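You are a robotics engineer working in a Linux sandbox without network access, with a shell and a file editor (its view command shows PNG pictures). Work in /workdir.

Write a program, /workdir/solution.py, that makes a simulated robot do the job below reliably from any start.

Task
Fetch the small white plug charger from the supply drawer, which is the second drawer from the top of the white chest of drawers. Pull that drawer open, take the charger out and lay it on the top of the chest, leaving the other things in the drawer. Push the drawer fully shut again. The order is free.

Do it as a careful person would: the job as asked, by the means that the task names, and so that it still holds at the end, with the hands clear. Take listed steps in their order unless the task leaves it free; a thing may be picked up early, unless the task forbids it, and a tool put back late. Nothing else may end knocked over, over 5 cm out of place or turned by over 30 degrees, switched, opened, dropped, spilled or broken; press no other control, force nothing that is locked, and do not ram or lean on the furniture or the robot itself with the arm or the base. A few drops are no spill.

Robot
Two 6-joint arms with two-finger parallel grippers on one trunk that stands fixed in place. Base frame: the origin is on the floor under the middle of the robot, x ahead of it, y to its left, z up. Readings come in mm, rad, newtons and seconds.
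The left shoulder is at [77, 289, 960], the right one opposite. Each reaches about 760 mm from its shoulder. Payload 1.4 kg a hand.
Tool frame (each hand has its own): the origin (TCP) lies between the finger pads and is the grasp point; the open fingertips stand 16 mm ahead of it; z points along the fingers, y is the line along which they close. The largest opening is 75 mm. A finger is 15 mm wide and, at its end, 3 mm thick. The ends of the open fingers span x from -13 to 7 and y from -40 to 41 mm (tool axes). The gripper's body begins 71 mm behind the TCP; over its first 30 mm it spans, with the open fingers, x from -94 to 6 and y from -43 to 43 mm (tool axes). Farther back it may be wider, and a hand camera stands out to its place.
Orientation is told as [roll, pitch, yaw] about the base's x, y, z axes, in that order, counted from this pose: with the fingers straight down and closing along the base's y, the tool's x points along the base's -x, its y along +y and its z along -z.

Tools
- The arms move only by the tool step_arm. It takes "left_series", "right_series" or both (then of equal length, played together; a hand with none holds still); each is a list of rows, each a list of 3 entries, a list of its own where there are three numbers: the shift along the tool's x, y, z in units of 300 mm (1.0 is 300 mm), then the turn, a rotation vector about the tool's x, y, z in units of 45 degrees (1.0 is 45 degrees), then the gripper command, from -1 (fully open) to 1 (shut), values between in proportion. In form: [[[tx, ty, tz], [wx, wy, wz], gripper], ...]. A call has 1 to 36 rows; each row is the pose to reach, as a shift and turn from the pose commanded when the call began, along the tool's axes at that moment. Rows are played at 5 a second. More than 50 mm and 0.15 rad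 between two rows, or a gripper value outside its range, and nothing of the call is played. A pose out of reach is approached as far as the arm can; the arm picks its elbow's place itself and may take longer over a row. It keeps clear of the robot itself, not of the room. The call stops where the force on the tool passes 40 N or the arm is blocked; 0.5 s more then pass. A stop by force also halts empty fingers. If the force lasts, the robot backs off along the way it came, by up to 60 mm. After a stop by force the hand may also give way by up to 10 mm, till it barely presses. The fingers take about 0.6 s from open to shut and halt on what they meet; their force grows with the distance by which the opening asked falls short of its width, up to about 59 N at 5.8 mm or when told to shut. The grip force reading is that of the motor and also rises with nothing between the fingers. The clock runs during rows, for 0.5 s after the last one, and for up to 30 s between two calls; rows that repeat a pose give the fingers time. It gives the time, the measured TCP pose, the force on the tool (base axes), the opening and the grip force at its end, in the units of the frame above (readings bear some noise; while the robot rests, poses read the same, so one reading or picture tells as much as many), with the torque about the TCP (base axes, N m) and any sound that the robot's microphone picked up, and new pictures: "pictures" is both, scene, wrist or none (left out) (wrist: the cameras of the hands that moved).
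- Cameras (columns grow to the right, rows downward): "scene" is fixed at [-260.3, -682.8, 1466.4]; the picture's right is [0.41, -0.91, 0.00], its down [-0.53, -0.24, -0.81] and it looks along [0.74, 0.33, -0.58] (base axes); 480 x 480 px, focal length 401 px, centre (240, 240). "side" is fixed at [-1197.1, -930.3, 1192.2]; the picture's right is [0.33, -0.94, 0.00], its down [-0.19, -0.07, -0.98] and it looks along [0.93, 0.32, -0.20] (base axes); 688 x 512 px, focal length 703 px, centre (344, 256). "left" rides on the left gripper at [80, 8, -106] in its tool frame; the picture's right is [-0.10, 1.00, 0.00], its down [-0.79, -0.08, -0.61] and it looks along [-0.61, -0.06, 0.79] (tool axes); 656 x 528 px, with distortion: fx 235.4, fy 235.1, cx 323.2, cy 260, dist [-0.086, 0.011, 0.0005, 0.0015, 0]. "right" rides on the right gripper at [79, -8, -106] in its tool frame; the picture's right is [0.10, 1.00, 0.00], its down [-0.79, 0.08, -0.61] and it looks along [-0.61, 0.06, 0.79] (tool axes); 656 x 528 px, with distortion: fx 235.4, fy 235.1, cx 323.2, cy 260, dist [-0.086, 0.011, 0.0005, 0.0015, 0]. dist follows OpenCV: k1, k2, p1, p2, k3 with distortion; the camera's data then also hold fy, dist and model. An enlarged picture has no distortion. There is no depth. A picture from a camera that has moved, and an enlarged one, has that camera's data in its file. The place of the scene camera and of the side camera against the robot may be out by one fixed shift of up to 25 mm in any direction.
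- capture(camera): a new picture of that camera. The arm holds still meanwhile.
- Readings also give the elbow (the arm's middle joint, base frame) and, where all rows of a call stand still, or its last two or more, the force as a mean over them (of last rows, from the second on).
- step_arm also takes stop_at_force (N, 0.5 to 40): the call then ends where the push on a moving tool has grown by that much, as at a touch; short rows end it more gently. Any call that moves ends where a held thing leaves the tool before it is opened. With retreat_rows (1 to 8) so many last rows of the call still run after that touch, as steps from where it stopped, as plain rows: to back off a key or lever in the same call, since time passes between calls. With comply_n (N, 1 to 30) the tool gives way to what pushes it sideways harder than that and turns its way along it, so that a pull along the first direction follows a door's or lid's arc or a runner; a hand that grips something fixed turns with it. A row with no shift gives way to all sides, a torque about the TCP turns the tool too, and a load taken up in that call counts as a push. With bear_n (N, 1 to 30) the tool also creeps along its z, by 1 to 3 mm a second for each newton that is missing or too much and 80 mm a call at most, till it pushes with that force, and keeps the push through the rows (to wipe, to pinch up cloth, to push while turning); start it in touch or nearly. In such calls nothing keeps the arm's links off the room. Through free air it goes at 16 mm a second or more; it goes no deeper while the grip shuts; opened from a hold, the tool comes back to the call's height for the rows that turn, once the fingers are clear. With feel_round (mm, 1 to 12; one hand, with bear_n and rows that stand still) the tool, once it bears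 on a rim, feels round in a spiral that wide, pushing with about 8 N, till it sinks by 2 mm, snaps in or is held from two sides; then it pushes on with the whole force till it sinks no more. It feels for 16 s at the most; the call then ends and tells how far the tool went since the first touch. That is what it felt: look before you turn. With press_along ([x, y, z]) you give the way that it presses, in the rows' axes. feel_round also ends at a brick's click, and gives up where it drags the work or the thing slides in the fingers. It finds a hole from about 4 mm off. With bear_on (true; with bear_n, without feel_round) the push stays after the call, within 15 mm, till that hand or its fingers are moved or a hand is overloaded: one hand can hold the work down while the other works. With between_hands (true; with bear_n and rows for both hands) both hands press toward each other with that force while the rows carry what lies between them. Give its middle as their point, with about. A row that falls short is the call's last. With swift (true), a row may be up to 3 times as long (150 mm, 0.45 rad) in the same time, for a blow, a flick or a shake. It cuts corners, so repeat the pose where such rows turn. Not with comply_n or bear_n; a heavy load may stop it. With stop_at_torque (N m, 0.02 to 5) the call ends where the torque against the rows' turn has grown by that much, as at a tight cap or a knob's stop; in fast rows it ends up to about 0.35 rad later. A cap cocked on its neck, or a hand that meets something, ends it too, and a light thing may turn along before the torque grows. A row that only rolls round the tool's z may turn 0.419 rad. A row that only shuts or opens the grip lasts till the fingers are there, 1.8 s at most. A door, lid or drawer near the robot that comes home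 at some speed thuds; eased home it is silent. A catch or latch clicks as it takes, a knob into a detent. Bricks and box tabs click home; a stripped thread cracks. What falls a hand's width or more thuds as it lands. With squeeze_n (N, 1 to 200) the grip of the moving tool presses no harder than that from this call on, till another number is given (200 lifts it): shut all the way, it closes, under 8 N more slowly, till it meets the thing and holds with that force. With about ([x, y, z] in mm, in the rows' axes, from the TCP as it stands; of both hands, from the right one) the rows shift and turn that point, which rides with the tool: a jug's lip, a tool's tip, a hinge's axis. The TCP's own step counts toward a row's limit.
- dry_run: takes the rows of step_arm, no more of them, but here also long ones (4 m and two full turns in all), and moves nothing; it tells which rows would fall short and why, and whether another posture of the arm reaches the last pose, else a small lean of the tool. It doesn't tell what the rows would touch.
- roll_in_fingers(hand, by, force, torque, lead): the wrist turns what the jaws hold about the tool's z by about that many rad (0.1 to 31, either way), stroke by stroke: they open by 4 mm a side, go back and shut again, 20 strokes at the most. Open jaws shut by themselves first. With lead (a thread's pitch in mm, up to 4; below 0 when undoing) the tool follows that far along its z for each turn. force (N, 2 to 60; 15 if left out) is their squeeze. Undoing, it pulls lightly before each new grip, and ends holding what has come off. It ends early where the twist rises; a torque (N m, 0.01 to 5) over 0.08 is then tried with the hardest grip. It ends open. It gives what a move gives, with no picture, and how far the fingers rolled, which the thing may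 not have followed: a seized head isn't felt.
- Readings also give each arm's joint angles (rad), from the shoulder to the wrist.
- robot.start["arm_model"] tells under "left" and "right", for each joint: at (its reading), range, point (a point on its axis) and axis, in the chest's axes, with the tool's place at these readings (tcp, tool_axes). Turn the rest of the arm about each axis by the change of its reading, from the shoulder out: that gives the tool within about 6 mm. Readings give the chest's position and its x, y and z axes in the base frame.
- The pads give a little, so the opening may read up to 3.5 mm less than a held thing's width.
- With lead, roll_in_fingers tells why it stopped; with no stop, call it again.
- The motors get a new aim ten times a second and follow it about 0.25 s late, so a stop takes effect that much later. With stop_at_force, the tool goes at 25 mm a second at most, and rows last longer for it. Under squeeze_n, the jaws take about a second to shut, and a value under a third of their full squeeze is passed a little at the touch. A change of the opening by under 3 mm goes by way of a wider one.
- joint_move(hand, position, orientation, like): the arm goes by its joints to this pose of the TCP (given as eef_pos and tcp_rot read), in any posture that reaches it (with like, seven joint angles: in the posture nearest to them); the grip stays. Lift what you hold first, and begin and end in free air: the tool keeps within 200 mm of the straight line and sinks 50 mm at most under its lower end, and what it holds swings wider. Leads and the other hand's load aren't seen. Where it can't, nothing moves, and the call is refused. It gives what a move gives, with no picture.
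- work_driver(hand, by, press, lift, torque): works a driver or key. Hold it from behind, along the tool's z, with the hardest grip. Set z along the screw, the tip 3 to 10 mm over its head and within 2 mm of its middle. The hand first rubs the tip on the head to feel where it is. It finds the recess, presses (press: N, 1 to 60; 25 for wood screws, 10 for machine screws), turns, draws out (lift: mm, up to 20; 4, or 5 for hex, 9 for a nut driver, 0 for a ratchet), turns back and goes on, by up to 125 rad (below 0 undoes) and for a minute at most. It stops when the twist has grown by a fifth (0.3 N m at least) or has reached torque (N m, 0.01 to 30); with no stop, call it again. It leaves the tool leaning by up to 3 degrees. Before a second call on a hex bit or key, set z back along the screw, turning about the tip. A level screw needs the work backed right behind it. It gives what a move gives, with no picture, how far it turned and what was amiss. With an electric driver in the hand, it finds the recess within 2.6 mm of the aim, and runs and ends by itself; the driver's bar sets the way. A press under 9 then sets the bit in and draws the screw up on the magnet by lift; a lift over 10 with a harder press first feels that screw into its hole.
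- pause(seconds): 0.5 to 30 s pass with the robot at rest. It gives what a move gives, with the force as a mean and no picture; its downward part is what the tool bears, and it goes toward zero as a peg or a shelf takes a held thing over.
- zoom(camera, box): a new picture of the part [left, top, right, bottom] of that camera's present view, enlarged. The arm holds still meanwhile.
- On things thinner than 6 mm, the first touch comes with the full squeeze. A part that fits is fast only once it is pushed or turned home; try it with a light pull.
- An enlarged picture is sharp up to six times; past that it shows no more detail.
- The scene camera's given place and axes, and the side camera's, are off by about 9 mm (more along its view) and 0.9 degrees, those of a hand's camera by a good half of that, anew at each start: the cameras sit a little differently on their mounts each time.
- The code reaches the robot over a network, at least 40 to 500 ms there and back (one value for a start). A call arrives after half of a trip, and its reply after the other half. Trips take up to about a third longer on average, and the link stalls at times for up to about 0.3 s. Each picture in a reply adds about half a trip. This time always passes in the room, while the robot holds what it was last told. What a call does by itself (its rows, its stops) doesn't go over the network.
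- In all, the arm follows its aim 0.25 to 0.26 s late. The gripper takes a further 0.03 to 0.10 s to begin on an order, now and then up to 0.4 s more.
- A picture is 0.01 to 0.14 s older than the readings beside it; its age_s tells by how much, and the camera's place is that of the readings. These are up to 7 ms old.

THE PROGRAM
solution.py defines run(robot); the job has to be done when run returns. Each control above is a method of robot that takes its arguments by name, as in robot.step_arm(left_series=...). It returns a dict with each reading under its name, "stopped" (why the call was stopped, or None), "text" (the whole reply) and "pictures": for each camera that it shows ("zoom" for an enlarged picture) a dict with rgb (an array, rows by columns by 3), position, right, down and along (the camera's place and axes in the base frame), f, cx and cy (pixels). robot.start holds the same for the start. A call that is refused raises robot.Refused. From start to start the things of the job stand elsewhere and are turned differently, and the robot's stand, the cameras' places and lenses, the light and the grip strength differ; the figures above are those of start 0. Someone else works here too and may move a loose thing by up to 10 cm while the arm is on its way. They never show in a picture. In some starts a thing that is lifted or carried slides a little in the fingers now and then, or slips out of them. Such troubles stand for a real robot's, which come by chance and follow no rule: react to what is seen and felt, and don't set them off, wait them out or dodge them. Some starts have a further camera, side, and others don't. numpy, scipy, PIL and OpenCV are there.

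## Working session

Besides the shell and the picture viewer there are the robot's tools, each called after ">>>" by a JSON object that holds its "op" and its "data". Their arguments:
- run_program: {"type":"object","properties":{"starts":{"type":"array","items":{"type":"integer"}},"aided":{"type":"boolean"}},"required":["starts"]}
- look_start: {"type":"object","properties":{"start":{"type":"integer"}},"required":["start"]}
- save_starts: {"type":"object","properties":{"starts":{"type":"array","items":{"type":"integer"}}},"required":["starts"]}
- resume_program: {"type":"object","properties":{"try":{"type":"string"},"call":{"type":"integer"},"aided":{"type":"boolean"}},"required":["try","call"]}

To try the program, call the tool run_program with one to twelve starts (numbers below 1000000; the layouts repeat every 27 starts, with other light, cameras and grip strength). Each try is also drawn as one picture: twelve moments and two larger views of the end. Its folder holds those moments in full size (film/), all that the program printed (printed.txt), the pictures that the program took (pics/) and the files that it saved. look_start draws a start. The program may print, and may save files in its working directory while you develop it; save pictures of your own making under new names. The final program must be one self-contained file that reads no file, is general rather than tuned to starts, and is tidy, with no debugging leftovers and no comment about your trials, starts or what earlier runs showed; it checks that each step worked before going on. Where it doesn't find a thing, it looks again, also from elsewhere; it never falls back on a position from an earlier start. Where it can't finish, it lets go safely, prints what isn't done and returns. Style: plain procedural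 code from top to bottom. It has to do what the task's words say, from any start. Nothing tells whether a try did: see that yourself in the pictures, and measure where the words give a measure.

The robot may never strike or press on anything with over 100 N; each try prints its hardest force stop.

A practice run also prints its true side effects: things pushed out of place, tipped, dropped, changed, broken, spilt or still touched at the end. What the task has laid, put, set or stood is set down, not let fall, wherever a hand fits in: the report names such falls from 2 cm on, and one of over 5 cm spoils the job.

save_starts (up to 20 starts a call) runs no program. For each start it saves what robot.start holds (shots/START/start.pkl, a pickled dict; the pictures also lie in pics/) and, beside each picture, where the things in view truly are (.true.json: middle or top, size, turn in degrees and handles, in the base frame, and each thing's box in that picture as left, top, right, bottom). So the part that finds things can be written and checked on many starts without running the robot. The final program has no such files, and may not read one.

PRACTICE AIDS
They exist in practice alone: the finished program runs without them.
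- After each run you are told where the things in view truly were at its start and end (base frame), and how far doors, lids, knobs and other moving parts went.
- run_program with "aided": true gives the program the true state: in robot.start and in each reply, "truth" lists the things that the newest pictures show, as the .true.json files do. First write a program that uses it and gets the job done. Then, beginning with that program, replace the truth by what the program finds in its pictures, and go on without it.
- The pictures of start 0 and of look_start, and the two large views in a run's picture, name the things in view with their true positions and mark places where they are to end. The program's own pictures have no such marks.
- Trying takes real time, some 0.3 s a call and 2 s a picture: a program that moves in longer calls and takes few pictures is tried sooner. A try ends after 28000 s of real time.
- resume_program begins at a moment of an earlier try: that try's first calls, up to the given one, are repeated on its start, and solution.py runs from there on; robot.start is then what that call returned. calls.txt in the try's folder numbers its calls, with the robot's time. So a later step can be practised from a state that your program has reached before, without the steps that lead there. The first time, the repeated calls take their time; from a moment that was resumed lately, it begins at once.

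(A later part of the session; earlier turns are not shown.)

```bash
cd /workdir/dev; cat p_find.py p_look.py
```

```text
# ---------------------------------------------------------------- finding the chest


def camera_now(job, hand):
    return tool_pose(job, hand) @ job["mount"][hand]


def in_chest(job, poses):
    return np.linalg.inv(job["chest"]) @ poses


def note_mount(job, hand, picture):
    """Refine the camera's place on the hand from a picture, while the fingers are wide open."""
    mount = camera_mount(picture, read_pose(job, hand)) if job["reading"][hand + "_finger_gap"] > OPENING - 1 else None
    if mount is not None:
        job["mount shifts"][hand].append(mount[:3, 3])
        job["mount"][hand] = pose(np.median(job["mount shifts"][hand], 0), mount[:3, :3])


def fit_chest_and_offsets(job):
    """The chest's place and both arms' joint offsets that best explain all views of the fronts so far."""
    def unpack(x):
        return pose([x[0], x[1], 0], turn("z", x[2] / 500)), dict(zip(HANDS, x[3:].reshape(2, 6) / 500))

    def misfit(x):
        chest, offsets = unpack(x)
        terms = [offsets[hand] / OFFSET_SPREAD for hand in HANDS]
        for seen in job["views"]:
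            hand = seen["hand"]
            tool = arm_frames(hand, seen["joints"] + offsets[hand])[3]
            view = np.linalg.inv(chest) @ tool @ job["mount"][hand]
            rays = seen["knob rays"] @ view[:3, :3].T
            beside = view[0, 3] + rays[:, 0] * (KNOB_OUT - view[1, 3]) / rays[:, 1] - seen["knobs"][:, 0]
            terms += [seam_misfit(view, seen["rays"], seen["heights"]) * np.sqrt(50 / len(seen["rays"])),
                      beside / 4 / np.sqrt(max(len(beside), 1)), (tool[:3, 3] - seen["read place"]) / 15]
        return np.concatenate(terms)

    chest = job["chest"]
    start = np.r_[chest[:2, 3], 500 * np.arctan2(chest[1, 0], chest[0, 0]), 500 * np.ravel(list(job["offsets"].values()))]
    job["chest"], job["offsets"] = unpack(least_squares(misfit, start, loss="soft_l1", max_nfev=40).x)


def look_at_fronts(job, hand, picture=None, least_score=12):
    """Take in one view of the shut fronts. True if they were recognised where they should be."""
    picture = picture or take_picture(job, hand)
    note_mount(job, hand, picture)
    camera = camera_now(job, hand)
    seen = view_of_fronts(picture, camera)
    SAVE(job,hand,picture,'front')
    if seen is None or seen["score"] < least_score:
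        return False
    chest = camera @ np.linalg.inv(seen["view"])
    level = turn("z", np.arctan2(chest[1, 0], chest[0, 0]))
    if job["chest"] is None:
        job["chest"] = pose((camera[:3, 3] - level @ seen["view"][:3, 3]) * [1, 1, 0], level)
    distance, angle = apart(in_chest(job, camera), seen["view"])
    if distance > 70 or angle > 0.2:
        return False
    read = read_pose(job, hand)
    job["views"].append(dict(seen, hand=hand, joints=joints_for(hand, read)[0], **{"read place": read[:3, 3]}))
    fit_chest_and_offsets(job)
    return True


def find_chest(job):
    """Recognise the chest in the hand cameras, from other postures if the first pictures don't do."""
    for hand in HANDS:
        look_at_fronts(job, hand, job["reading"]["pictures"].get(hand), least_score=30)
    for hand in HANDS:
        for heading, pitch in ((-0.7, 0.4), (0.0, 0.4), (0.7, 0.4)):
            if job["chest"] is None:
                place = ARM_BASE[hand] * [1, 0.5, 1] + [220, 0, 60]
                follow(job, hand, [pose(place, turn("z", heading) @ turn("y", -pitch) @ FINGERS_DOWN)])
                look_at_fronts(job, hand, least_score=30)
    return job["chest"] is not None


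def facing(heading, pitch):
    """Tool axes in the chest frame: fingers down, pitched toward the chest, then turned about the vertical."""
    return turn("z", np.asarray(heading) - np.pi / 2) @ turn("y", -np.asarray(pitch)) @ FINGERS_DOWN


def survey(job, hand):
    """Look at the fronts from the space that the hand will work in, to learn its joint offsets there."""
    x, y, heading = np.meshgrid(np.arange(-200, 300, 30), np.arange(120, 330, 30), np.arange(-0.9, 0.91, 0.15))
    learnt = 0
    for height, pitch in ((720, 0.7), (540, 0.25)):
        poses = job["chest"] @ pose(np.stack([x, y, np.full(x.shape, height)], -1), facing(heading, pitch))
        merit = np.minimum(ease(hand, poses, OPENING, room_for(job, hand)), 45)
        merit = np.where(merit > 20, merit - 12 * np.abs(heading) - np.hypot(x - 60, y - 200) / 12, -np.inf)
        if np.isfinite(merit.max()) and travel(job, hand, poses[np.unravel_index(merit.argmax(), merit.shape)]):
            learnt += look_at_fronts(job, hand)
    return learnt


# ---------------------------------------------------------------- the drawer

KNOB_SLACK = (0, 0, 0, 4, 13, 99)
KNOB_STANDOFF = 55.0
SHUT_TIPS = grid_of([-8, 7], [-3, 3], [16])


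def knob_pose(side, opening, around, lean):
    """Grip on a knob of the supply drawer (chest frame): leaning from its axis, at 'around' = 0 from above."""
    axes = turn("y", around) @ turn("x", lean) @ np.array([[0, 1, 0], [0, 0, -1], [-1, 0, 0.0]])
    knob = np.stack(np.broadcast_arrays(side * KNOB_OFFSET, np.asarray(opening) + KNOB_OUT, KNOB_HEIGHTS[1]), -1)
    return pose(knob + 5 * turn("y", around) @ -UP, axes)


def plan_pull(job, hand):
    """The grip on a knob with which this hand draws the drawer out farthest, and with the most room."""
    arounds, leans = np.radians(np.arange(-90, 91, 10)), np.radians(np.arange(10, 47, 3))
    openings = np.linspace(job["opening"], DRAWER_TRAVEL, 9)
    best = None
    for side in (-1, 1):
        table = np.array([ease(hand, job["chest"] @ knob_pose(side, opening, arounds[:, None], leans), OPENING,
                               room_for(job, hand, opening), KNOB_SLACK) for opening in openings])
        standoff = job["chest"] @ knob_pose(side, job["opening"] + KNOB_STANDOFF, arounds[:, None], leans)
        table[0] = np.minimum(table[0], ease(hand, standoff, OPENING, room_for(job, hand)))
        for count in range(2, len(openings) + 1):
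            for first in np.flatnonzero(leans < np.radians(35)):
                for last in range(first, min(first + 7, len(leans))):
                    index = np.linspace(first, last, count).round().astype(int)
                    room = table[np.arange(count), :, index].min(0)
                    merit = 10 * openings[count - 1] + np.minimum(room, 28) - 3 * np.abs(arounds) - 0.5 * (last - first)
                    merit = np.where(room > 11, merit, -np.inf)
                    if np.isfinite(merit.max()) and (best is None or merit.max() > best["merit"]):
                        best = {"merit": merit.max(), "hand": hand, "side": side, "around": arounds[merit.argmax()],
                                "leans": (leans[first], leans[last]), "to": openings[count - 1],'room':room[merit.argmax()]}
    return best


def grip_knob(job, plan):
    """Line the open fingers up with the knob by sight, bring their tips to the drawer front and shut them."""
    hand, side = plan["hand"], plan["side"]
    grip = knob_pose(side, job["opening"], plan["around"], plan["leans"][0])
    job["gap"][hand] = OPENING
    if not travel(job, hand, job["chest"] @ shifted(grip, [0, KNOB_STANDOFF, 0])):
        return False
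    expected = np.array([side * KNOB_OFFSET, job["opening"] + KNOB_OUT, KNOB_HEIGHTS[1]])
    picture = take_picture(job, hand)
    if job["opening"] == 0:
        look_at_fronts(job, hand, picture, least_score=6)
    knob = find_knob(picture, in_chest(job, camera_now(job, hand)), expected)
    SAVE(job,hand,picture,'knob'); NOTE('knob',None if knob is None else knob-expected,DEBUG['knob_score'])
    if knob is None:
        return False
    grip = shifted(grip, knob - expected)
    settle(job, hand, job["chest"] @ shifted(grip, [0, 28, 0]))
    follow(job, hand, [job["chest"] @ shifted(grip, [0, -6, 0])], step=6, stop_at_force=12)
    SAVE(job,hand,take_picture(job,hand),'atknob')
    return 2 * KNOB_RADIUS - 8 < set_fingers(job, hand, 0.0, squeeze_n=45) < 2 * KNOB_RADIUS + 8


def back_off(job, hand, distance=60.0):
    """Withdraw the hand from the drawer front in the direction that leaves the most room."""
    now = tool_pose(job, hand)
    ways = unit(np.array([[x, y, z] for x in (-0.5, 0, 0.5) for y in (0.3, 0.6, 1) for z in (0, 0.5, 1)]) * 1.0)
    moves = ways[:, None] @ job["chest"][:3, :3].T * distance * np.array([0.5, 1.0])[:, None]
    room = ease(hand, shifted(now, moves), job["gap"][hand], room_for(job, hand), KNOB_SLACK).min(1)
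    merit = np.minimum(room, 20) + 8 * ways[:, 1] - 12 * np.abs(ways[:, 0])
    follow(job, hand, [shifted(now, moves[merit.argmax(), 1])], step=15)


def pull(job, plan):
    """Draw the drawer out by the gripped knob, slowly over the last part, and let go. True if the grip held."""
    hand, start, begin = plan["hand"], tool_pose(job, plan["hand"]), job["opening"]
    outward = job["chest"][:3, 1]
    lean = plan["leans"][1] - plan["leans"][0]
    about = job["chest"][:3, :3] @ turn("y", plan["around"])[:, 0]
    end = pose(start[:3, 3] + outward * (plan["to"] - begin - 22), Rot.from_rotvec(about * lean).as_matrix() @ start[:3, :3])
    follow(job, hand, [end], step=14)
    left = plan["to"] - begin - (tool_pose(job, hand) - start)[:3, 3] @ outward
    beyond = 14 if plan["to"] == DRAWER_TRAVEL else 0
    follow(job, hand, [shifted(tool_pose(job, hand), outward * np.clip(left + beyond, 0, 55))], step=4, stop_at_force=14)
    held = job["reading"][hand + "_finger_gap"] > 2 * KNOB_RADIUS - 9
    job["opening"] = min(begin + (tool_pose(job, hand) - start)[:3, 3] @ outward, DRAWER_TRAVEL)
    SAVE(job,hand,take_picture(job,hand),'pulled')
    set_fingers(job, hand, OPENING)
    back_off(job, hand)
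    return held


def plan_slide(job, hand, goal):
    """The touch with which the shut fingertips bring the drawer nearest to the goal: on its front, or behind it."""
    across = [x for x in np.arange(-375, 376, 30) if abs(abs(x) - KNOB_OFFSET) > 55]
    if goal < job["opening"]:
        x, z, around, lean = grid_of(across, [505, 555, 600], np.radians(np.arange(-75, 76, 15)), np.radians(np.arange(10, 51, 5))).T
        axes, awkward, away = knob_pose(0, 0, around, lean)[:, :3, :3], np.abs(around) + lean, np.array([0, 35, 0])
        y = -(axes[:, 1] @ SHUT_TIPS.T).min(1)
    else:
        x, z, heading, pitch = grid_of(across, [605], np.arange(-0.9, 0.91, 0.15), np.arange(-0.45, 0.11, 0.075)).T
        axes, awkward, away = facing(heading, pitch), np.abs(heading) + np.abs(pitch), np.array([0, -25, 70])
        y = -FRONT_THICKNESS - (axes[:, 1] @ SHUT_TIPS.T).max(1)
    touches = pose(np.c_[x, y, z], axes)
    room = ease(hand, job["chest"] @ shifted(touches, away + [0, job["opening"], 0]), 0.0, room_for(job, hand), KNOB_SLACK)
    best = None
    for opening in np.linspace(job["opening"], goal, 9):
        touches, awkward, room = touches[room > 11], awkward[room > 11], room[room > 11]
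        room = np.minimum(room, ease(hand, job["chest"] @ shifted(touches, [0, opening, 0]), 0.0,
                                     room_for(job, hand, opening), KNOB_SLACK))
        if not (room > 11).any():
            break
        merit = np.where(room > 11, np.minimum(room, 28) - 3 * awkward - np.abs(touches[:, 0, 3]) / 200, -np.inf)
        if opening != job["opening"]:
            best = {"merit": merit.max() - 10 * abs(goal - opening), "hand": hand, "touch": touches[merit.argmax()],
                    "away": away, "to": opening,'room':room[merit.argmax()]}
    return best


def slide(job, plan):
    """Move the drawer with the shut fingertips, step by step over the last part. True if it is then felt to be home."""
    hand, goal = plan["hand"], plan["to"]
    way = np.sign(goal - job["opening"])

    def touch_at(opening):
        return job["chest"] @ shifted(plan["touch"], [0, opening, 0])

    def opening_felt():
        return in_chest(job, tool_pose(job, hand))[1, 3] - plan["touch"][1, 3]

    job["gap"][hand] = 0.0
    away = job["chest"][:3, :3] @ plan["away"]
    if not travel(job, hand, shifted(touch_at(job["opening"]), away)):
        return False
    settle(job, hand, touch_at(job["opening"] - way * 20))
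    outward, clicks, stalls = job["chest"][:3, 1], job["clicks"], 0
    to_the_end = goal in (0.0, DRAWER_TRAVEL)
    if way * (goal - opening_felt()) > 45 or not to_the_end:
        follow(job, hand, [touch_at(goal - way * 20 * to_the_end)], step=12)
    for _ in range(14 if to_the_end else 0):
        before = opening_felt()
        follow(job, hand, [shifted(tool_pose(job, hand), way * 9 * outward)], step=3)
        stalls = stalls + 1 if way * (opening_felt() - before) < 3 else 0
        if stalls >= (1 if job["clicks"] > clicks else 3):
            break
    job["opening"] = float(np.clip(opening_felt(), 0, DRAWER_TRAVEL))
    NOTE('slide felt',opening_felt(),stalls,job['clicks']-clicks)
    now = tool_pose(job, hand)
    follow(job, hand, [shifted(now, -way * (8 + 9 * stalls) * outward)], step=12)
    settle(job, hand, shifted(now, away))
    return stalls > 0 and job["opening"] < (20 if job["clicks"] > clicks else 8)


def best_plan(plans):
    return max((plan for plan in plans if plan), key=lambda plan: plan["merit"], default=None)


def open_drawer(job):
    """Draw the drawer out by a knob, and by its front where no knob is in reach any more."""
    for _ in range(6):
        if job["opening"] > DRAWER_TRAVEL - 12:
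            break
        plan = best_plan(plan_pull(job, hand) for hand in HANDS)
        if plan is None and job["opening"] > 150:
            plan = best_plan(plan_slide(job, hand, DRAWER_TRAVEL) for hand in HANDS)
        NOTE('plan',plan and {k:v for k,v in plan.items() if k!='touch'})
        if plan is None:
            break
        hand = plan["hand"]
        if "touch" in plan:
            slide(job, plan)
        elif grip_knob(job, plan):
            pull(job, plan)
        else:
            set_fingers(job, hand, OPENING)
            back_off(job, hand)
        NOTE('opening',job['opening'],TRUTH(job,'second white','now'))
    return job["opening"] > 150


def shut_drawer(job):
    """Push the drawer in until it is felt to be home. True if it is."""
    for _ in range(6):
        job["opening"] = max(job["opening"], 10.0)
        plan = best_plan(plan_slide(job, hand, 0.0) for hand in HANDS)
        NOTE('plan',plan and {k:v for k,v in plan.items() if k!='touch'},plan and plan['touch'][:3,3])
        if plan is None:
            break
        if slide(job, plan):
            return True
    return False
# ---------------------------------------------------------------- choosing viewpoints


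def clear_of_fingers(pixels):
    """Whether pixels of a hand camera lie in the part of its picture that the gripper leaves free."""
    across, down = np.abs(pixels[..., 0] - 323), pixels[..., 1]
    return (across < 305) & (down > 20) & (down < np.clip(130 + across * 0.9, 215, 400))


def in_sight(job, hand, cameras, points):
    """Which points (chest frame) each of the cameras sees, past the gripper, the furniture and the robot's beam."""
    local = (points - cameras[:, None, :3, 3]) @ cameras[:, :3, :3]
    seen = clear_of_fingers(to_pixels(job["lens"][hand], local)) & (local[..., 2] > 0.45 * np.linalg.norm(local, axis=-1))
    to_base = job["chest"]
    for frame, box in [(np.eye(4), box) for box in chest_boxes(job["opening"], [])[[0, 2, 3]]] + [(to_base, BEAM)]:
        eyes = apply(frame, cameras[:, None, :3, 3])
        rays = apply(frame, points) - eyes + 1e-6
        low, high = (box[0] - eyes) / rays, (box[1] - eyes) / rays
        enter, leave = np.minimum(low, high).max(-1), np.maximum(low, high).min(-1)
        seen &= ~((enter < leave) & (enter < 1) & (leave > 0))
    return seen


def best_viewpoint(job, hand, points, weights):
    """The tool pose from which the hand's camera sees most of the weighted points, near and from above; and how well."""
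    middle = np.average(points, 0, weights)
    x, y, z, heading, pitch = np.meshgrid(middle[0] + np.arange(-200, 201, 50), middle[1] + np.arange(-40, 300, 40),
                                          middle[2] + np.arange(90, 300, 45), np.arange(-0.9, 0.91, 0.3), np.arange(0, 0.9, 0.2))
    poses = pose(np.stack([x, y, z], -1), facing(heading, pitch)).reshape(-1, 4, 4)
    room = ease(hand, job["chest"] @ poses, OPENING, room_for(job, hand))
    poses, room = poses[room > 20], room[room > 20]
    if not len(poses):
        return None, 0.0
    cameras = poses @ job["mount"][hand]
    rays = cameras[:, None, :3, 3] - points
    quality = np.minimum(unit(rays)[..., 2] * np.sqrt(350 / np.linalg.norm(rays, axis=-1)), 1)
    merit = (in_sight(job, hand, cameras, points) * quality) @ weights / weights.sum() * (0.9 + np.minimum(room, 40) / 400)
    return job["chest"] @ poses[merit.argmax()], merit.max()


def go_and_look(job, points, weights):
    """Open both hands and bring the one that sees the weighted points best to its viewpoint. Returns that hand, or None."""
    job["gap"] = dict.fromkeys(HANDS, OPENING)
    views = {hand: best_viewpoint(job, hand, points, weights) for hand in HANDS}
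    for hand in sorted(HANDS, key=lambda hand: -views[hand][1]):
        if views[hand][1] > 0 and travel(job, hand, views[hand][0]):
            return hand
    return None


def look(job, hand):
    """A new picture from the hand's camera, and that camera's pose in the chest frame."""
    picture = take_picture(job, hand)
    note_mount(job, hand, picture)
    SAVE(job,hand,picture,'look')
    return picture, in_chest(job, camera_now(job, hand))


def survey_top(job):
    """Look over the chest's top and note where things stand on it."""
    points = grid_of(np.linspace(-150, 300, 7), np.linspace(-170, 0, 4), [TOP_HEIGHT + 5])
    hand = go_and_look(job, points, np.ones(len(points)))
    if hand:
        job["on top"] = things_on_top(*look(job, hand))
    NOTE('top',hand,[int(b[1][1]) for b in job['on top']])
    return hand is not None
```

```bash
cd /workdir/dev; cat p_see.py p_pick.py
```

```text
# ---------------------------------------------------------------- seeing the charger
# Charger frame: origin in the middle of the body, x toward the prongs, z through its flat faces.

LIES = np.array([np.eye(3), turn("x", np.pi / 2), turn("y", -np.pi / 2)])
CORNERS = np.array([[x, y, z] for x in (-1, 1) for y in (-1, 1) for z in (-1, 1)], float)


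def half_height(charger):
    return np.abs(charger[..., 2, :3]) @ CHARGER / 2


def outline(eye, chargers):
    """Points on the outline of the charger's rounded body as seen from the eye, and their outward normals."""
    sight = chargers[:, :3, 3] - eye
    first = unit(np.cross(sight, [0.6, 0.8, 0.0]))
    plane = np.stack([first, np.cross(unit(sight), first)], 1)
    corners = CORNERS * (CHARGER / 2 - CHARGER_ROUNDING) @ np.swapaxes(chargers[:, :3, :3], 1, 2)
    scale = 1 / (1 + (corners * (sight / (sight ** 2).sum(1, keepdims=True))[:, None]).sum(2))[..., None]
    angles = np.arange(120) * np.pi / 60
    ways = np.c_[np.cos(angles), np.sin(angles)]
    support = ((corners @ np.swapaxes(plane, 1, 2) @ ways.T + CHARGER_ROUNDING) * scale).max(1)
    reach = support[:, None] / np.maximum(ways[::3] @ ways.T, 0.01)
    return chargers[:, None, :3, 3] + reach.min(2)[..., None] * ways[::3] @ plane, ways[reach.argmin(2)] @ plane


def sharp_slopes(picture, pixel):
    """The change of brightness per mm along the picture's rows and columns, with soft shadows left out."""
    light, width = brightness(picture), max(0.8, 0.25 / pixel)
    return np.array([ndi.gaussian_filter(light, width, order=order) - ndi.gaussian_filter(light, 4 * width, order=order)
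                     for order in ((0, 1), (1, 0))]) / pixel


def edge_strength(outward_slope):
    """The charger is mostly paler than what surrounds it, so a step to darker counts for more."""
    return np.maximum(-outward_slope, 0.6 * outward_slope)


def prong_score(picture, view, charger):
    """How plainly two thin streaks show where the prongs should be."""
    across = unit(np.cross(charger[:3, 0], charger[:3, 3] - view[:3, 3]))
    steps, light, scores = np.arange(-9.0, 9.1, 0.5), brightness(picture), []
    for side in (-1, 1):
        prong = apply(charger, grid_of(CHARGER[0] / 2 + np.arange(7, PRONG_LENGTH - 1, 2.0), [side * PRONG_OFFSET], [0.0]))
        profile = sample(light, project(picture, view, prong[:, None] + steps[:, None] * across)).mean(0)
        scores.append(np.tanh(np.abs(profile - ndi.gaussian_filter1d(profile, 4)) / 0.05)[np.abs(steps) < 3.5].mean())
    return min(scores)


def pale_blobs(picture, view, area, level):
    """Places on a level area (x and y from, x and y to) that look like a small pale thing with a dark rim."""
    x, y = np.meshgrid(np.arange(area[0] - 30, area[2] + 31, 1.5), np.arange(area[1] - 30, area[3] + 31, 1.5), indexing="ij")
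    grid = np.stack([x, y, np.full(x.shape, level + 15)], -1)
    light, pixels = brightness(picture), project(picture, view, grid)
    flat = ndi.gaussian_filter(sample(light, pixels, np.nan), 0.6)
    slopes, score = np.nan_to_num(np.gradient(flat)), 0.0
    for angle in np.arange(16) * np.pi / 8:
        way = np.array([np.cos(angle), np.sin(angle)])
        falling = ndi.uniform_filter(np.tanh(np.maximum(-np.tensordot(way, slopes, 1), 0) / 0.03), 3)
        score = score + np.max([np.roll(falling, tuple(-(way * r).round().astype(int)), (0, 1)) for r in range(11, 20)], 0) / 16
    plain = ndi.uniform_filter(np.tanh(np.hypot(*slopes) / 0.08), 15)
    score = (score - 0.5 * plain) * (np.nan_to_num(flat) > np.percentile(light, 70) - 0.9)
    score[:20], score[-20:], score[:, :20], score[:, -20:] = 0, 0, 0, 0
    score = ndi.gaussian_filter(score, 1.5)
    peaks = np.flatnonzero((score == ndi.maximum_filter(score, 21)) & (score > 0.15))
    return grid.reshape(-1, 3)[peaks[np.argsort(-score.flat[peaks])][:8]]


def match_charger(picture, view, slopes, place, axes, level):
    """For each of the orientations, the pose near a place on the level that fits the picture best; and the scores."""
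    pixel = np.linalg.norm(place - view[:3, 3]) / picture["f"]
    angles, reach = np.arange(16) * np.pi / 8, np.ones((int(2.2 / pixel) | 1,) * 2)
    edges = np.array([cv2.dilate(edge_strength(np.cos(a) * slopes[0] + np.sin(a) * slopes[1]).astype(np.float32), reach) for a in angles])
    edges = np.tanh(edges / 0.1) - 0.5 * np.tanh(np.roll(edges, 4, 0) / 0.3)
    chargers = pose(place * [1, 1, 0], axes)
    chargers[:, 2, 3] = level + half_height(chargers)
    steps = np.arange(-15, 15.1, 1.5)
    shifts = grid_of(steps, steps) @ view[:3, :2].T
    points, normals = outline(view[:3, 3], chargers)
    ways = project(picture, view, points + normals) - project(picture, view, points)
    channels = np.round(np.arctan2(ways[..., 1], ways[..., 0]) * 8 / np.pi).astype(int) % 16
    pixels = np.clip(project(picture, view, points[:, None] + shifts[:, None]).round().astype(int), 0, np.array(edges.shape[:0:-1]) - 1)
    scores = edges[channels[:, None], pixels[..., 1], pixels[..., 0]].mean(2)
    return shifted(chargers, shifts[scores.argmax(1)]), scores.max(1)


def refine_charger(picture, view, slopes, charger, level):
    """The pose, shifted and turned about the vertical, whose outline lies on the picture's edges; and the share that does."""
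    rest_height = level + half_height(charger)
    for span in (3.0, 2.0, 1.2, 1.2, 1.2):
        points, normals = (item[0] for item in outline(view[:3, 3], charger[None]))
        along = np.arange(-span, span + 0.01, 0.1)
        pixels = project(picture, view, points[:, None] + along[:, None] * normals[:, None])
        ways = unit(pixels[:, -1:] - pixels[:, :1])
        strength = edge_strength(sample(slopes[0], pixels) * ways[..., 0] + sample(slopes[1], pixels) * ways[..., 1])
        edge = strength.argmax(1)
        miss, found = along[edge], (strength.max(1) > 0.025) & (edge > 0) & (edge < len(along) - 1)
        lever, sight = points - charger[:3, 3], charger[:3, 3] - view[:3, 3]
        growth = -(lever * normals).sum(1)[:, None] * sight / (sight @ sight)
        effect = np.c_[normals + growth, np.cross(lever, normals)[:, 2] / 30][found]
        x = least_squares(lambda x: np.r_[(effect @ x - miss[found]) / 0.3, (charger[2, 3] + x[2] - rest_height) / 6, x / 30],
                          np.zeros(4), loss="cauchy").x
        charger = pose(charger[:3, 3] + x[:3], turn("z", x[3] / 30) @ charger[:3, :3])
    return charger, (strength[:, np.abs(along) < 0.55].max(1) > np.maximum(0.03, 0.7 * strength.max(1))).mean()


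def recognise_charger(picture, view, place, level):
    """The charger's likeliest pose near a place in an enlarged picture, and how well its outline and prongs show."""
    slopes = sharp_slopes(picture, np.linalg.norm(place - view[:3, 3]) / picture["f"])
    axes = (turn("z", np.radians(np.arange(0, 180, 7.5))) @ LIES[:, None]).reshape(-1, 3, 3)
    chargers, scores = match_charger(picture, view, slopes, place, axes, level)
    best, best_score = None, -np.inf
    for rarity, indices in enumerate(np.split(np.arange(len(axes)), len(LIES))):
        for index in indices[np.argsort(-scores[indices])[:3]]:
            charger, share = refine_charger(picture, view, slopes, chargers[index], level)
            ends = [charger, pose(charger[:3, 3], turn("z", np.pi) @ charger[:3, :3])]
            prongs = [prong_score(picture, view, end) for end in ends]
            score = share + 0.6 * min(max(prongs), 0.5) - 0.04 * rarity
            if score > best_score:
                best, best_score = ends[np.argmax(prongs)], score
    return best, best_score


def track_charger(picture, view, charger, level):
    """The charger's pose as an enlarged picture shows it, if it still lies about as it did; else None."""
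    slopes = sharp_slopes(picture, np.linalg.norm(charger[:3, 3] - view[:3, 3]) / picture["f"])
    axes = turn("z", np.radians([-5, 0, 5])) @ charger[:3, :3]
    guesses = match_charger(picture, view, slopes, charger[:3, 3], axes, level)[0]
    seen, share = max((refine_charger(picture, view, slopes, guess, level) for guess in guesses), key=lambda fit: fit[1])
    DEBUG.update(share=share)
    return seen if share > 0.75 else None


def level_picture(picture, view, area, level, step):
    """The picture laid on a level area (x and y from, x and y to): grid points, log colours, and which are in view."""
    x, y = np.meshgrid(np.arange(area[0], area[2], step), np.arange(area[1], area[3], step), indexing="ij")
    grid = np.stack([x, y, np.full(x.shape, level)], -1)
    pixels = project(picture, view, grid)
    colours = np.stack([sample(np.log(picture["rgb"][..., k] + 8.0), pixels, 8.0) for k in range(3)], -1)
    return grid, colours, clear_of_fingers(pixels)


def neighbours(picture, view, charger):
    """Balls (x, y, z, radius) that stand for the dark or coloured things lying round the charger."""
    x, y, level = charger[0, 3], charger[1, 3], charger[2, 3] - half_height(charger)
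    grid, colours, seen = level_picture(picture, view, (x - 200, y - 200, x + 200, y + 200), level + 6, 2.0)
    dark = (ndi.grey_closing(colours, (31, 31, 1)) - colours).max(-1) > 0.5
    own = apply(np.linalg.inv(charger), grid) - [PRONG_LENGTH / 2, 0, 0]
    dark &= seen & (box_distance(own, np.array([[-1], [1]]) * (CHARGER + [PRONG_LENGTH, 0, 0]) / 2) > 5)
    radius = np.minimum(2 * ndi.distance_transform_edt(dark) - 0.5, 20)
    core = dark & (radius > ndi.maximum_filter(radius, 3) - 1) & (np.indices(dark.shape).sum(0) % 2 == 0)
    return np.c_[grid[core][:, :2], level + radius[core], radius[core]]


def things_on_top(picture, view):
    """Boxes over the chest's top, strip by strip from the foremost thing or unseen patch to the back."""
    grid, _, seen = level_picture(picture, view, (-HALF_WIDTH, -300, HALF_WIDTH, -14), TOP_HEIGHT, 4.0)
    colours = np.log(picture["rgb"] + 8.0)
    edges = np.max([ndi.gaussian_gradient_magnitude(colours[..., k], 1.2) for k in range(3)], 0) > 0.016
    labels = ndi.label(ndi.binary_dilation(edges, iterations=2))[0]
    edges &= (np.bincount(labels.ravel()) > 250)[labels]
    taken = (sample(edges.astype(float), project(picture, view, grid)) > 0.3) | ~seen
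    taken[:, 0] = True
    boxes = []
    for strip in np.array_split(np.arange(len(grid)), 24):
        front = np.clip(grid[strip][taken[strip]][:, 1].max() + 15, -150, -25)
        boxes.append([(grid[strip[0], 0, 0] - 15, -CHEST_DEPTH, TOP_HEIGHT), (grid[strip[-1], 0, 0] + 15, front, TOP_HEIGHT + 230)])
    return boxes
# ---------------------------------------------------------------- fetching the charger

PICK_SLACK = (0, 0, 0, 6, 8, 99)
PICK_STANDOFF, GRIP_PLAY = 60.0, 21.0
RAKE_STANDOFF, RAKE_GAP, RAKE_DEPTH = np.array([0.0, 15.0, 42.0]), 9.0, 11.0
PAD = np.array([-1.0, 0.0, 8.0])
SPANS = CHARGER + [PRONG_LENGTH, 0, 0]
TILTS = np.radians(np.arange(-24, 49, 6))


def area_of(job, level):
    """The drawer's floor or the chest's top: x and y from, x and y to."""
    if level == TOP_HEIGHT:
        return -HALF_WIDTH, -300.0, HALF_WIDTH, 0.0
    return -DRAWER_HALF_WIDTH, job["opening"] - DRAWER_DEPTH, DRAWER_HALF_WIDTH, job["opening"] - FRONT_THICKNESS


def enlarged(job, hand, picture, view, place):
    """An enlarged picture of the surroundings of a place, and the pose of its camera; None if it is out of view."""
    pixels = project(picture, view, place + grid_of([-55, 55], [-55, 55], [0]))
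    size = np.array(picture["rgb"].shape[1::-1])
    low, high = np.clip(pixels.min(0), 0, size), np.clip(pixels.max(0), 0, size)
    if (high - low).min() < 20:
        return None
    zoom = job["robot"].zoom(camera=hand, box=[int(value) for value in np.r_[low, high]])["pictures"]["zoom"]
    SAVE(job,hand,zoom,'zoom',full=picture,place=place)
    return zoom, view @ np.linalg.inv(camera_pose(picture)) @ camera_pose(zoom)


def look_for_charger(job, hand, level):
    """Look for the charger on a level from where the hand is. Returns its pose, its level and its neighbours; or None."""
    picture, view = look(job, hand)
    for place in pale_blobs(picture, view, area_of(job, level), level)[:6]:
        zoom = enlarged(job, hand, picture, view, place)
        charger, score = recognise_charger(*zoom, place, level) if zoom else (None, 0.0)
        NOTE('charger',place,score,None if score<0.9 else (charger[:3,3],round(np.degrees(np.arctan2(charger[1,0],charger[0,0]))),round(half_height(charger))),TRUE_CHARGER(job))
        if score > 1.08:
            return {"pose": charger, "level": level, "neighbours": neighbours(picture, view, charger), "confirmed": False}
    return None


def look_again(job, hand, found):
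    """Refine the charger's pose from where the hand is now. False if it may no longer lie there."""
    zoom = enlarged(job, hand, *look(job, hand), found["pose"][:3, 3])
    charger = track_charger(*zoom, found["pose"], found["level"]) if zoom else None
    NOTE('again',DEBUG.get('share'),None if charger is None else (charger[:3,3],round(np.degrees(np.arctan2(charger[1,0],charger[0,0])))),TRUE_CHARGER(job))
    if charger is None or apart(charger, found["pose"])[0] > 20:
        return found["confirmed"]
    found["pose"] = charger
    return True


def search(job, level, near=None, looks=4):
    """Look over a level from one viewpoint after another, each chosen for what has not been seen well yet."""
    area = area_of(job, level)
    points = grid_of(np.linspace(area[0] + 40, area[2] - 40, 11), np.linspace(area[1] + 20, area[3] - 25, 7), [level + 12])
    weights = np.exp(-(points[:, 0] / 300) ** 2) if near is None else 1 / (1 + (((points - near)[:, :2] / 90) ** 2).sum(1)) ** 2
    for _ in range(looks):
        hand = go_and_look(job, points, weights)
        found = look_for_charger(job, hand, level) if hand else None
        if found or hand is None:
            return found
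        camera = in_chest(job, camera_now(job, hand))
        near_by = np.minimum((330 / np.linalg.norm(points - camera[:3, 3], axis=1)) ** 2, 0.9)
        weights = weights * (1 - near_by * in_sight(job, hand, camera[None], points)[0])
    return None


def ready_gap(axis):
    return min(SPANS[axis] + GRIP_PLAY, OPENING)


def hold_pose(charger, axis, spin, tilt, lean, height, short):
    """Tool poses that close along one of the charger's axes: spun about the vertical, tilted about that axis,
    leaning along it, with the lowest fingertip that high over the ground and that short of the charger's middle."""
    heading = np.arctan2(charger[1, axis], charger[0, axis]) - np.pi / 2
    axes = turn("z", heading + spin) @ turn("x", lean) @ turn("y", -np.asarray(tilt)) @ FINGERS_DOWN
    along = np.cross(UP, charger[:3, axis])
    place = charger[:3, 3] - axes @ PAD - (np.sign(axes[..., 2] @ along + 1e-6) * short)[..., None] * along
    place += (SPANS - CHARGER)[axis] / 2 * charger[:3, 0]
    tips = grid_of([-8, 7], np.array([-0.5, 0.5]) * ready_gap(axis), [16])
    place[..., 2] = charger[2, 3] - CHARGER[2] / 2 + height - (axes[..., 2, :] @ tips.T).min(-1)
    return pose(place, axes)


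def backed(poses, distance):
    return shifted(poses, -distance * poses[..., :3, 2])


def laying_options(job, hand):
    """Ways to set a thing down on a free part of the top: x, y, heading and tilt of the tool, and the room each leaves."""
    options = grid_of(np.arange(-360, 361, 30), [-55, -70, -85], np.arange(-1.8, 1.81, 0.3), np.radians(np.arange(-24, 61, 6)))
    spots = np.c_[options[:, :2], np.full(len(options), TOP_HEIGHT + 22)]
    free = np.min([box_distance(spots, np.array(box)) for box in job["on top"]], 0)
    options, spots, free = options[free > 30], spots[free > 30], free[free > 30]
    poses, room = pose(spots, facing(options[:, 2], options[:, 3])), room_for(job, hand)
    spare = [ease(hand, job["chest"] @ p, ready_gap(1), room, PICK_SLACK) for p in (poses, backed(poses, PICK_STANDOFF))]
    options = np.c_[options, np.minimum(np.min(spare, 0), free - 20)]
    return options[options[:, 4] > 13]


def plan_pick(job, hand, found, axis, tilts):
    """The grip along an axis of the charger, with one of the given tilts, that leaves this hand the most room."""
    charger, gap = found["pose"], ready_gap(axis)
    if axis == 0:
        options = grid_of([0], [0, np.pi], tilts, [0], [4], [PRONG_OFFSET])
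    else:
        options = grid_of(np.radians([0, -10, 10, -20, 20]), [0, np.pi], tilts, np.radians([0, -6, 6, -12, 12]), [4, 8], [0, 5, 10])
    spin, _, _, lean, height, short = options.T
    spin, flip, tilt, lean, height, short = options[(height + 50 * np.abs(lean) < 15) & (short + 25 * np.abs(spin) < 10.5)].T
    grips, room = hold_pose(charger, axis, spin + flip, tilt, lean, height, short), room_for(job, hand)
    spare = np.min([ease(hand, job["chest"] @ backed(grips, d), gap, room, PICK_SLACK) for d in (0, PICK_STANDOFF)], 0)
    if not (spare > 11).any():
        return None
    fingers = [(x, side * (gap / 2 + y), z) for side in (-1, 1) for x, y, z in
               ((-8, -6, 16), (7, -6, 16), (-8, 3, 16), (7, 3, 16), (-22, 4, 1), (-36, 8, -14), (7, 8, -14), (-60, 12, -35))]
    points = np.array(fingers + [(93, 0, -124)]) @ np.swapaxes(grips[:, :3, :3], 1, 2) + grips[:, None, :3, 3]
    balls = np.vstack([found["neighbours"], [0, 0, 0, 0]])
    beside = (cdist(points.reshape(-1, 3), balls[:, :3]) - balls[:, 3]).min(1).reshape(len(grips), -1)
    spare = np.minimum(spare, beside[:, -1] - 15)
    if found["level"] == DRAWER_FLOOR:
        spare = np.minimum(spare, 11 - box_distance(points[:, :-1, :2], np.reshape(area_of(job, DRAWER_FLOOR), (2, 2))).max(1))
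    easy = (spare > 15) & (np.abs(tilt) < 0.55) & (short < 7) & (beside.min(1) > 0)
    merit = (np.minimum(spare, 28) + 1.5 * np.minimum(beside.min(1), 6) + 30 * easy - 0.8 * height
             - 10 * np.abs(tilt - 0.2) - 25 * np.abs(spin) - 45 * np.abs(lean) - 0.4 * short - 20 * (axis == 0))
    k = np.where(spare > 11, merit, -np.inf).argmax()
    grip = (axis, spin[k] + flip[k], tilt[k], lean[k], height[k], short[k])
    return {"merit": merit[k], "hand": hand, "grip": grip, "easy": easy[k],'room':spare[k],'beside':beside[k].min()} if spare[k] > 11 else None


def closing_axes(charger):
    """The charger's own axes along which the fingers may take it."""
    return (1, 0) if abs(charger[2, 2]) > 0.7 else (2,)


def holding(job, hand):
    return job["reading"][hand + "_finger_gap"] > CHARGER[2] - 8


def choose_grip(job, found):
    """The best grip of those with which the hand could also set the charger down about level."""
    plans = []
    for hand in HANDS:
        laying_tilts = laying_options(job, hand)[:, 3]
        tilts = [tilt for tilt in TILTS if (np.abs(laying_tilts - tilt) < 0.33).any()]
        plans += [plan_pick(job, hand, found, axis, tilts) for axis in closing_axes(found["pose"]) if tilts]
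    return best_plan(plans)


def pick(job, found, plan):
    """Close in on the charger by sight, grip it and lift it. Returns how it is held, or None if it is not."""
    hand, axis = plan["hand"], plan["grip"][0]

    def grip_pose():
        return job["chest"] @ hold_pose(found["pose"], *plan["grip"])

    job["gap"][hand] = OPENING
    if not travel(job, hand, backed(grip_pose(), PICK_STANDOFF)) or not look_again(job, hand, found):
        return None
    job["gap"][hand] = ready_gap(axis)
    settle(job, hand, backed(grip_pose(), 34))
    if look_again(job, hand, found) and settle(job, hand, grip_pose(), step=5) < 7:
        gap = set_fingers(job, hand, 0.0, squeeze_n=40)
        SAVE(job,hand,take_picture(job,hand),'gripped'); NOTE('gripped',gap,TRUE_CHARGER(job))
        if not CHARGER[axis] - 5 < gap < SPANS[axis] + 3:
            set_fingers(job, hand, ready_gap(axis))
    taken_at = tool_pose(job, hand)
    settle(job, hand, shifted(backed(grip_pose(), PICK_STANDOFF), 10 * UP))
    if job["gap"][hand] > 0 or not holding(job, hand):
        return None
    height = taken_at[2, 3] - found["pose"][2, 3] + half_height(found["pose"])
    return {"hand": hand, "tilt": plan["grip"][2], "height": height, "axis": axis, "taken at": taken_at}


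def rake_ways(job, found):
    """Free ways toward the drawer's middle for the charger, the best first; square to its faces, it turns the least."""
    charger, balls = found["pose"], np.vstack([found["neighbours"], [0, 0, 0, 0]])
    course, length = grid_of(np.radians(np.arange(-180, 180, 15)), [25, 40, 55, 75]).T
    ways = length[:, None] * turn("z", course)[..., 1]
    body = apply(charger, grid_of([-12, 12, 34], [-9, 9], [0]))
    points = body[:, :2] + (ways[:, None, :2] * np.linspace(0.15, 1, 9)[:, None])[:, :, None]
    beside = (cdist(points.reshape(-1, 2), balls[:, :2]) - balls[:, 3] - 10).min(1).reshape(points.shape[:3]).min(2)
    inside = box_distance(points, np.reshape(area_of(job, DRAWER_FLOOR), (2, 2))).max((1, 2)) < 0
    off_middle = charger[:3, 3] - [40, job["opening"] - DRAWER_DEPTH / 2, 0]
    gain = (np.abs(off_middle) - np.abs(off_middle + ways)) @ [0.4, 1, 0]
    merit = (np.minimum(gain, 60) + 2.5 * np.minimum(beside.min(1), 8) + np.minimum(beside[:, -1], 20) - length / 10
             - 60 * np.abs(unit(ways) @ charger[:3, :3]).sum(1))
    usable = inside & (gain > 12) & (beside.min(1) > -6)
    return ways[usable][np.argsort(-merit[usable])]


def plan_rake(job, hand, charger, way):
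    """How this hand sets its shut fingertips behind the charger's upper edge to draw it along the way."""
    area = np.reshape(area_of(job, DRAWER_FLOOR), (2, 2))
    to_edge = np.abs(unit(way) @ charger[:3, :3]) @ (CHARGER / 2 - CHARGER_ROUNDING) + CHARGER_ROUNDING
    edge = charger[:3, 3] - to_edge * unit(way) + (half_height(charger) - RAKE_DEPTH) * UP
    place = edge - RAKE_GAP * unit(way)
    place[:2] = np.clip(place[:2], area[0] + 7, area[1] - 7)
    move = edge + way - place
    heading, pitch, roll = grid_of(np.arange(-1.2, 1.21, 0.3), np.arange(-0.45, 0.91, 0.15), np.arange(-1.8, 1.81, 0.3)).T
    axes = facing(heading, pitch) @ turn("z", roll)
    tips = axes @ SHUT_TIPS.T
    touches = pose(place - np.c_[tips[:, :2].mean(2), tips[:, 2].min(1)], axes)
    room = np.min([ease(hand, job["chest"] @ shifted(touches, shift), 0.0, room_for(job, hand), PICK_SLACK)
                   for shift in (0, move, RAKE_STANDOFF, move + RAKE_STANDOFF)], 0)
    merit = np.where(room > 14, np.minimum(room, 28) - 25 * np.abs(pitch) - 20 * np.abs(axes[..., 0] @ unit(way)), -np.inf)
    k = merit.argmax()
    return {"merit": merit[k], "hand": hand, "touch": touches[k], "move": move,'room':room[k],'o':(heading[k],pitch[k],roll[k])} if room[k] > 14 else None


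def choose_rake(job, found):
    plans = (best_plan(plan_rake(job, hand, found["pose"], way) for hand in HANDS) for way in rake_ways(job, found)[:24])
    return next(filter(None, plans), None)


def rake(job, found, plan):
    """Draw the charger out of a tight part of the drawer with the shut fingertips behind its upper edge."""
    hand, planned_for = plan["hand"], found["pose"][:3, 3]
    move, standoff = job["chest"][:3, :3] @ plan["move"], job["chest"][:3, :3] @ RAKE_STANDOFF
    job["gap"][hand] = 0.0
    if not travel(job, hand, shifted(job["chest"] @ plan["touch"], standoff)) or not look_again(job, hand, found):
        return
    touch = job["chest"] @ shifted(plan["touch"], found["pose"][:3, 3] - planned_for)
    settle(job, hand, shifted(touch, (RAKE_DEPTH + 10) * UP))
    follow(job, hand, [touch], step=4)
    SAVE(job,hand,take_picture(job,hand),'touch'); NOTE('touch',tool_pose(job,hand)[2,3]-touch[2,3],TRUE_CHARGER(job))
    follow(job, hand, [shifted(tool_pose(job, hand), move)], step=5)
    SAVE(job,hand,take_picture(job,hand),'raked'); NOTE('raked',TRUE_CHARGER(job))
    now = tool_pose(job, hand)
    follow(job, hand, [shifted(now, 25 * UP - 8 * unit(move))], step=10)
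    settle(job, hand, shifted(now, standoff))


def set_down(job, held, down):
    """Lower the held charger until it rests, with the tool about at the given pose; let go and withdraw."""
    hand = held["hand"]
    lower_to_touch(job, hand, down)
    NOTE('down at',tool_pose(job, hand)[2, 3] - down[2, 3],holding(job,hand)); SAVE(job,hand,take_picture(job,hand),'down'); NOTE(TRUE_CHARGER(job))
    still_held = holding(job, hand)
    set_fingers(job, hand, ready_gap(held["axis"]))
    settle(job, hand, shifted(backed(tool_pose(job, hand), PICK_STANDOFF), 10 * UP))
    return still_held


def lay_down(job, held):
    """Carry the charger to a free spot on the top and set it down; where that fails, put it back. True if it was laid."""
    hand, options = held["hand"], laying_options(job, held["hand"])
    x, y, heading, tilt, room = options.T
    off_level = np.abs(tilt - held["tilt"])
    merit = np.minimum(room, 35) - 70 * off_level - 4 * np.abs(heading) - np.abs(x) / 60 - np.abs(y + 70) / 5
    for k in np.argsort(-merit)[:40:8]:
        NOTE('lay',options[k]*[1,1,57.3,57.3,1],held['tilt']*57.3,held['height'])
        down = job["chest"] @ pose([x[k], y[k], TOP_HEIGHT + held["height"] + 14 * off_level[k]], facing(heading[k], tilt[k]))
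        there = travel(job, hand, shifted(down, 36 * UP))
        if not holding(job, hand):
            NOTE('LOST',in_chest(job,tool_pose(job,hand))[:3,3])
            return False
        if there:
            return set_down(job, held, down)
    if travel(job, hand, shifted(held["taken at"], 36 * UP)):
        set_down(job, held, held["taken at"])
    return False
```

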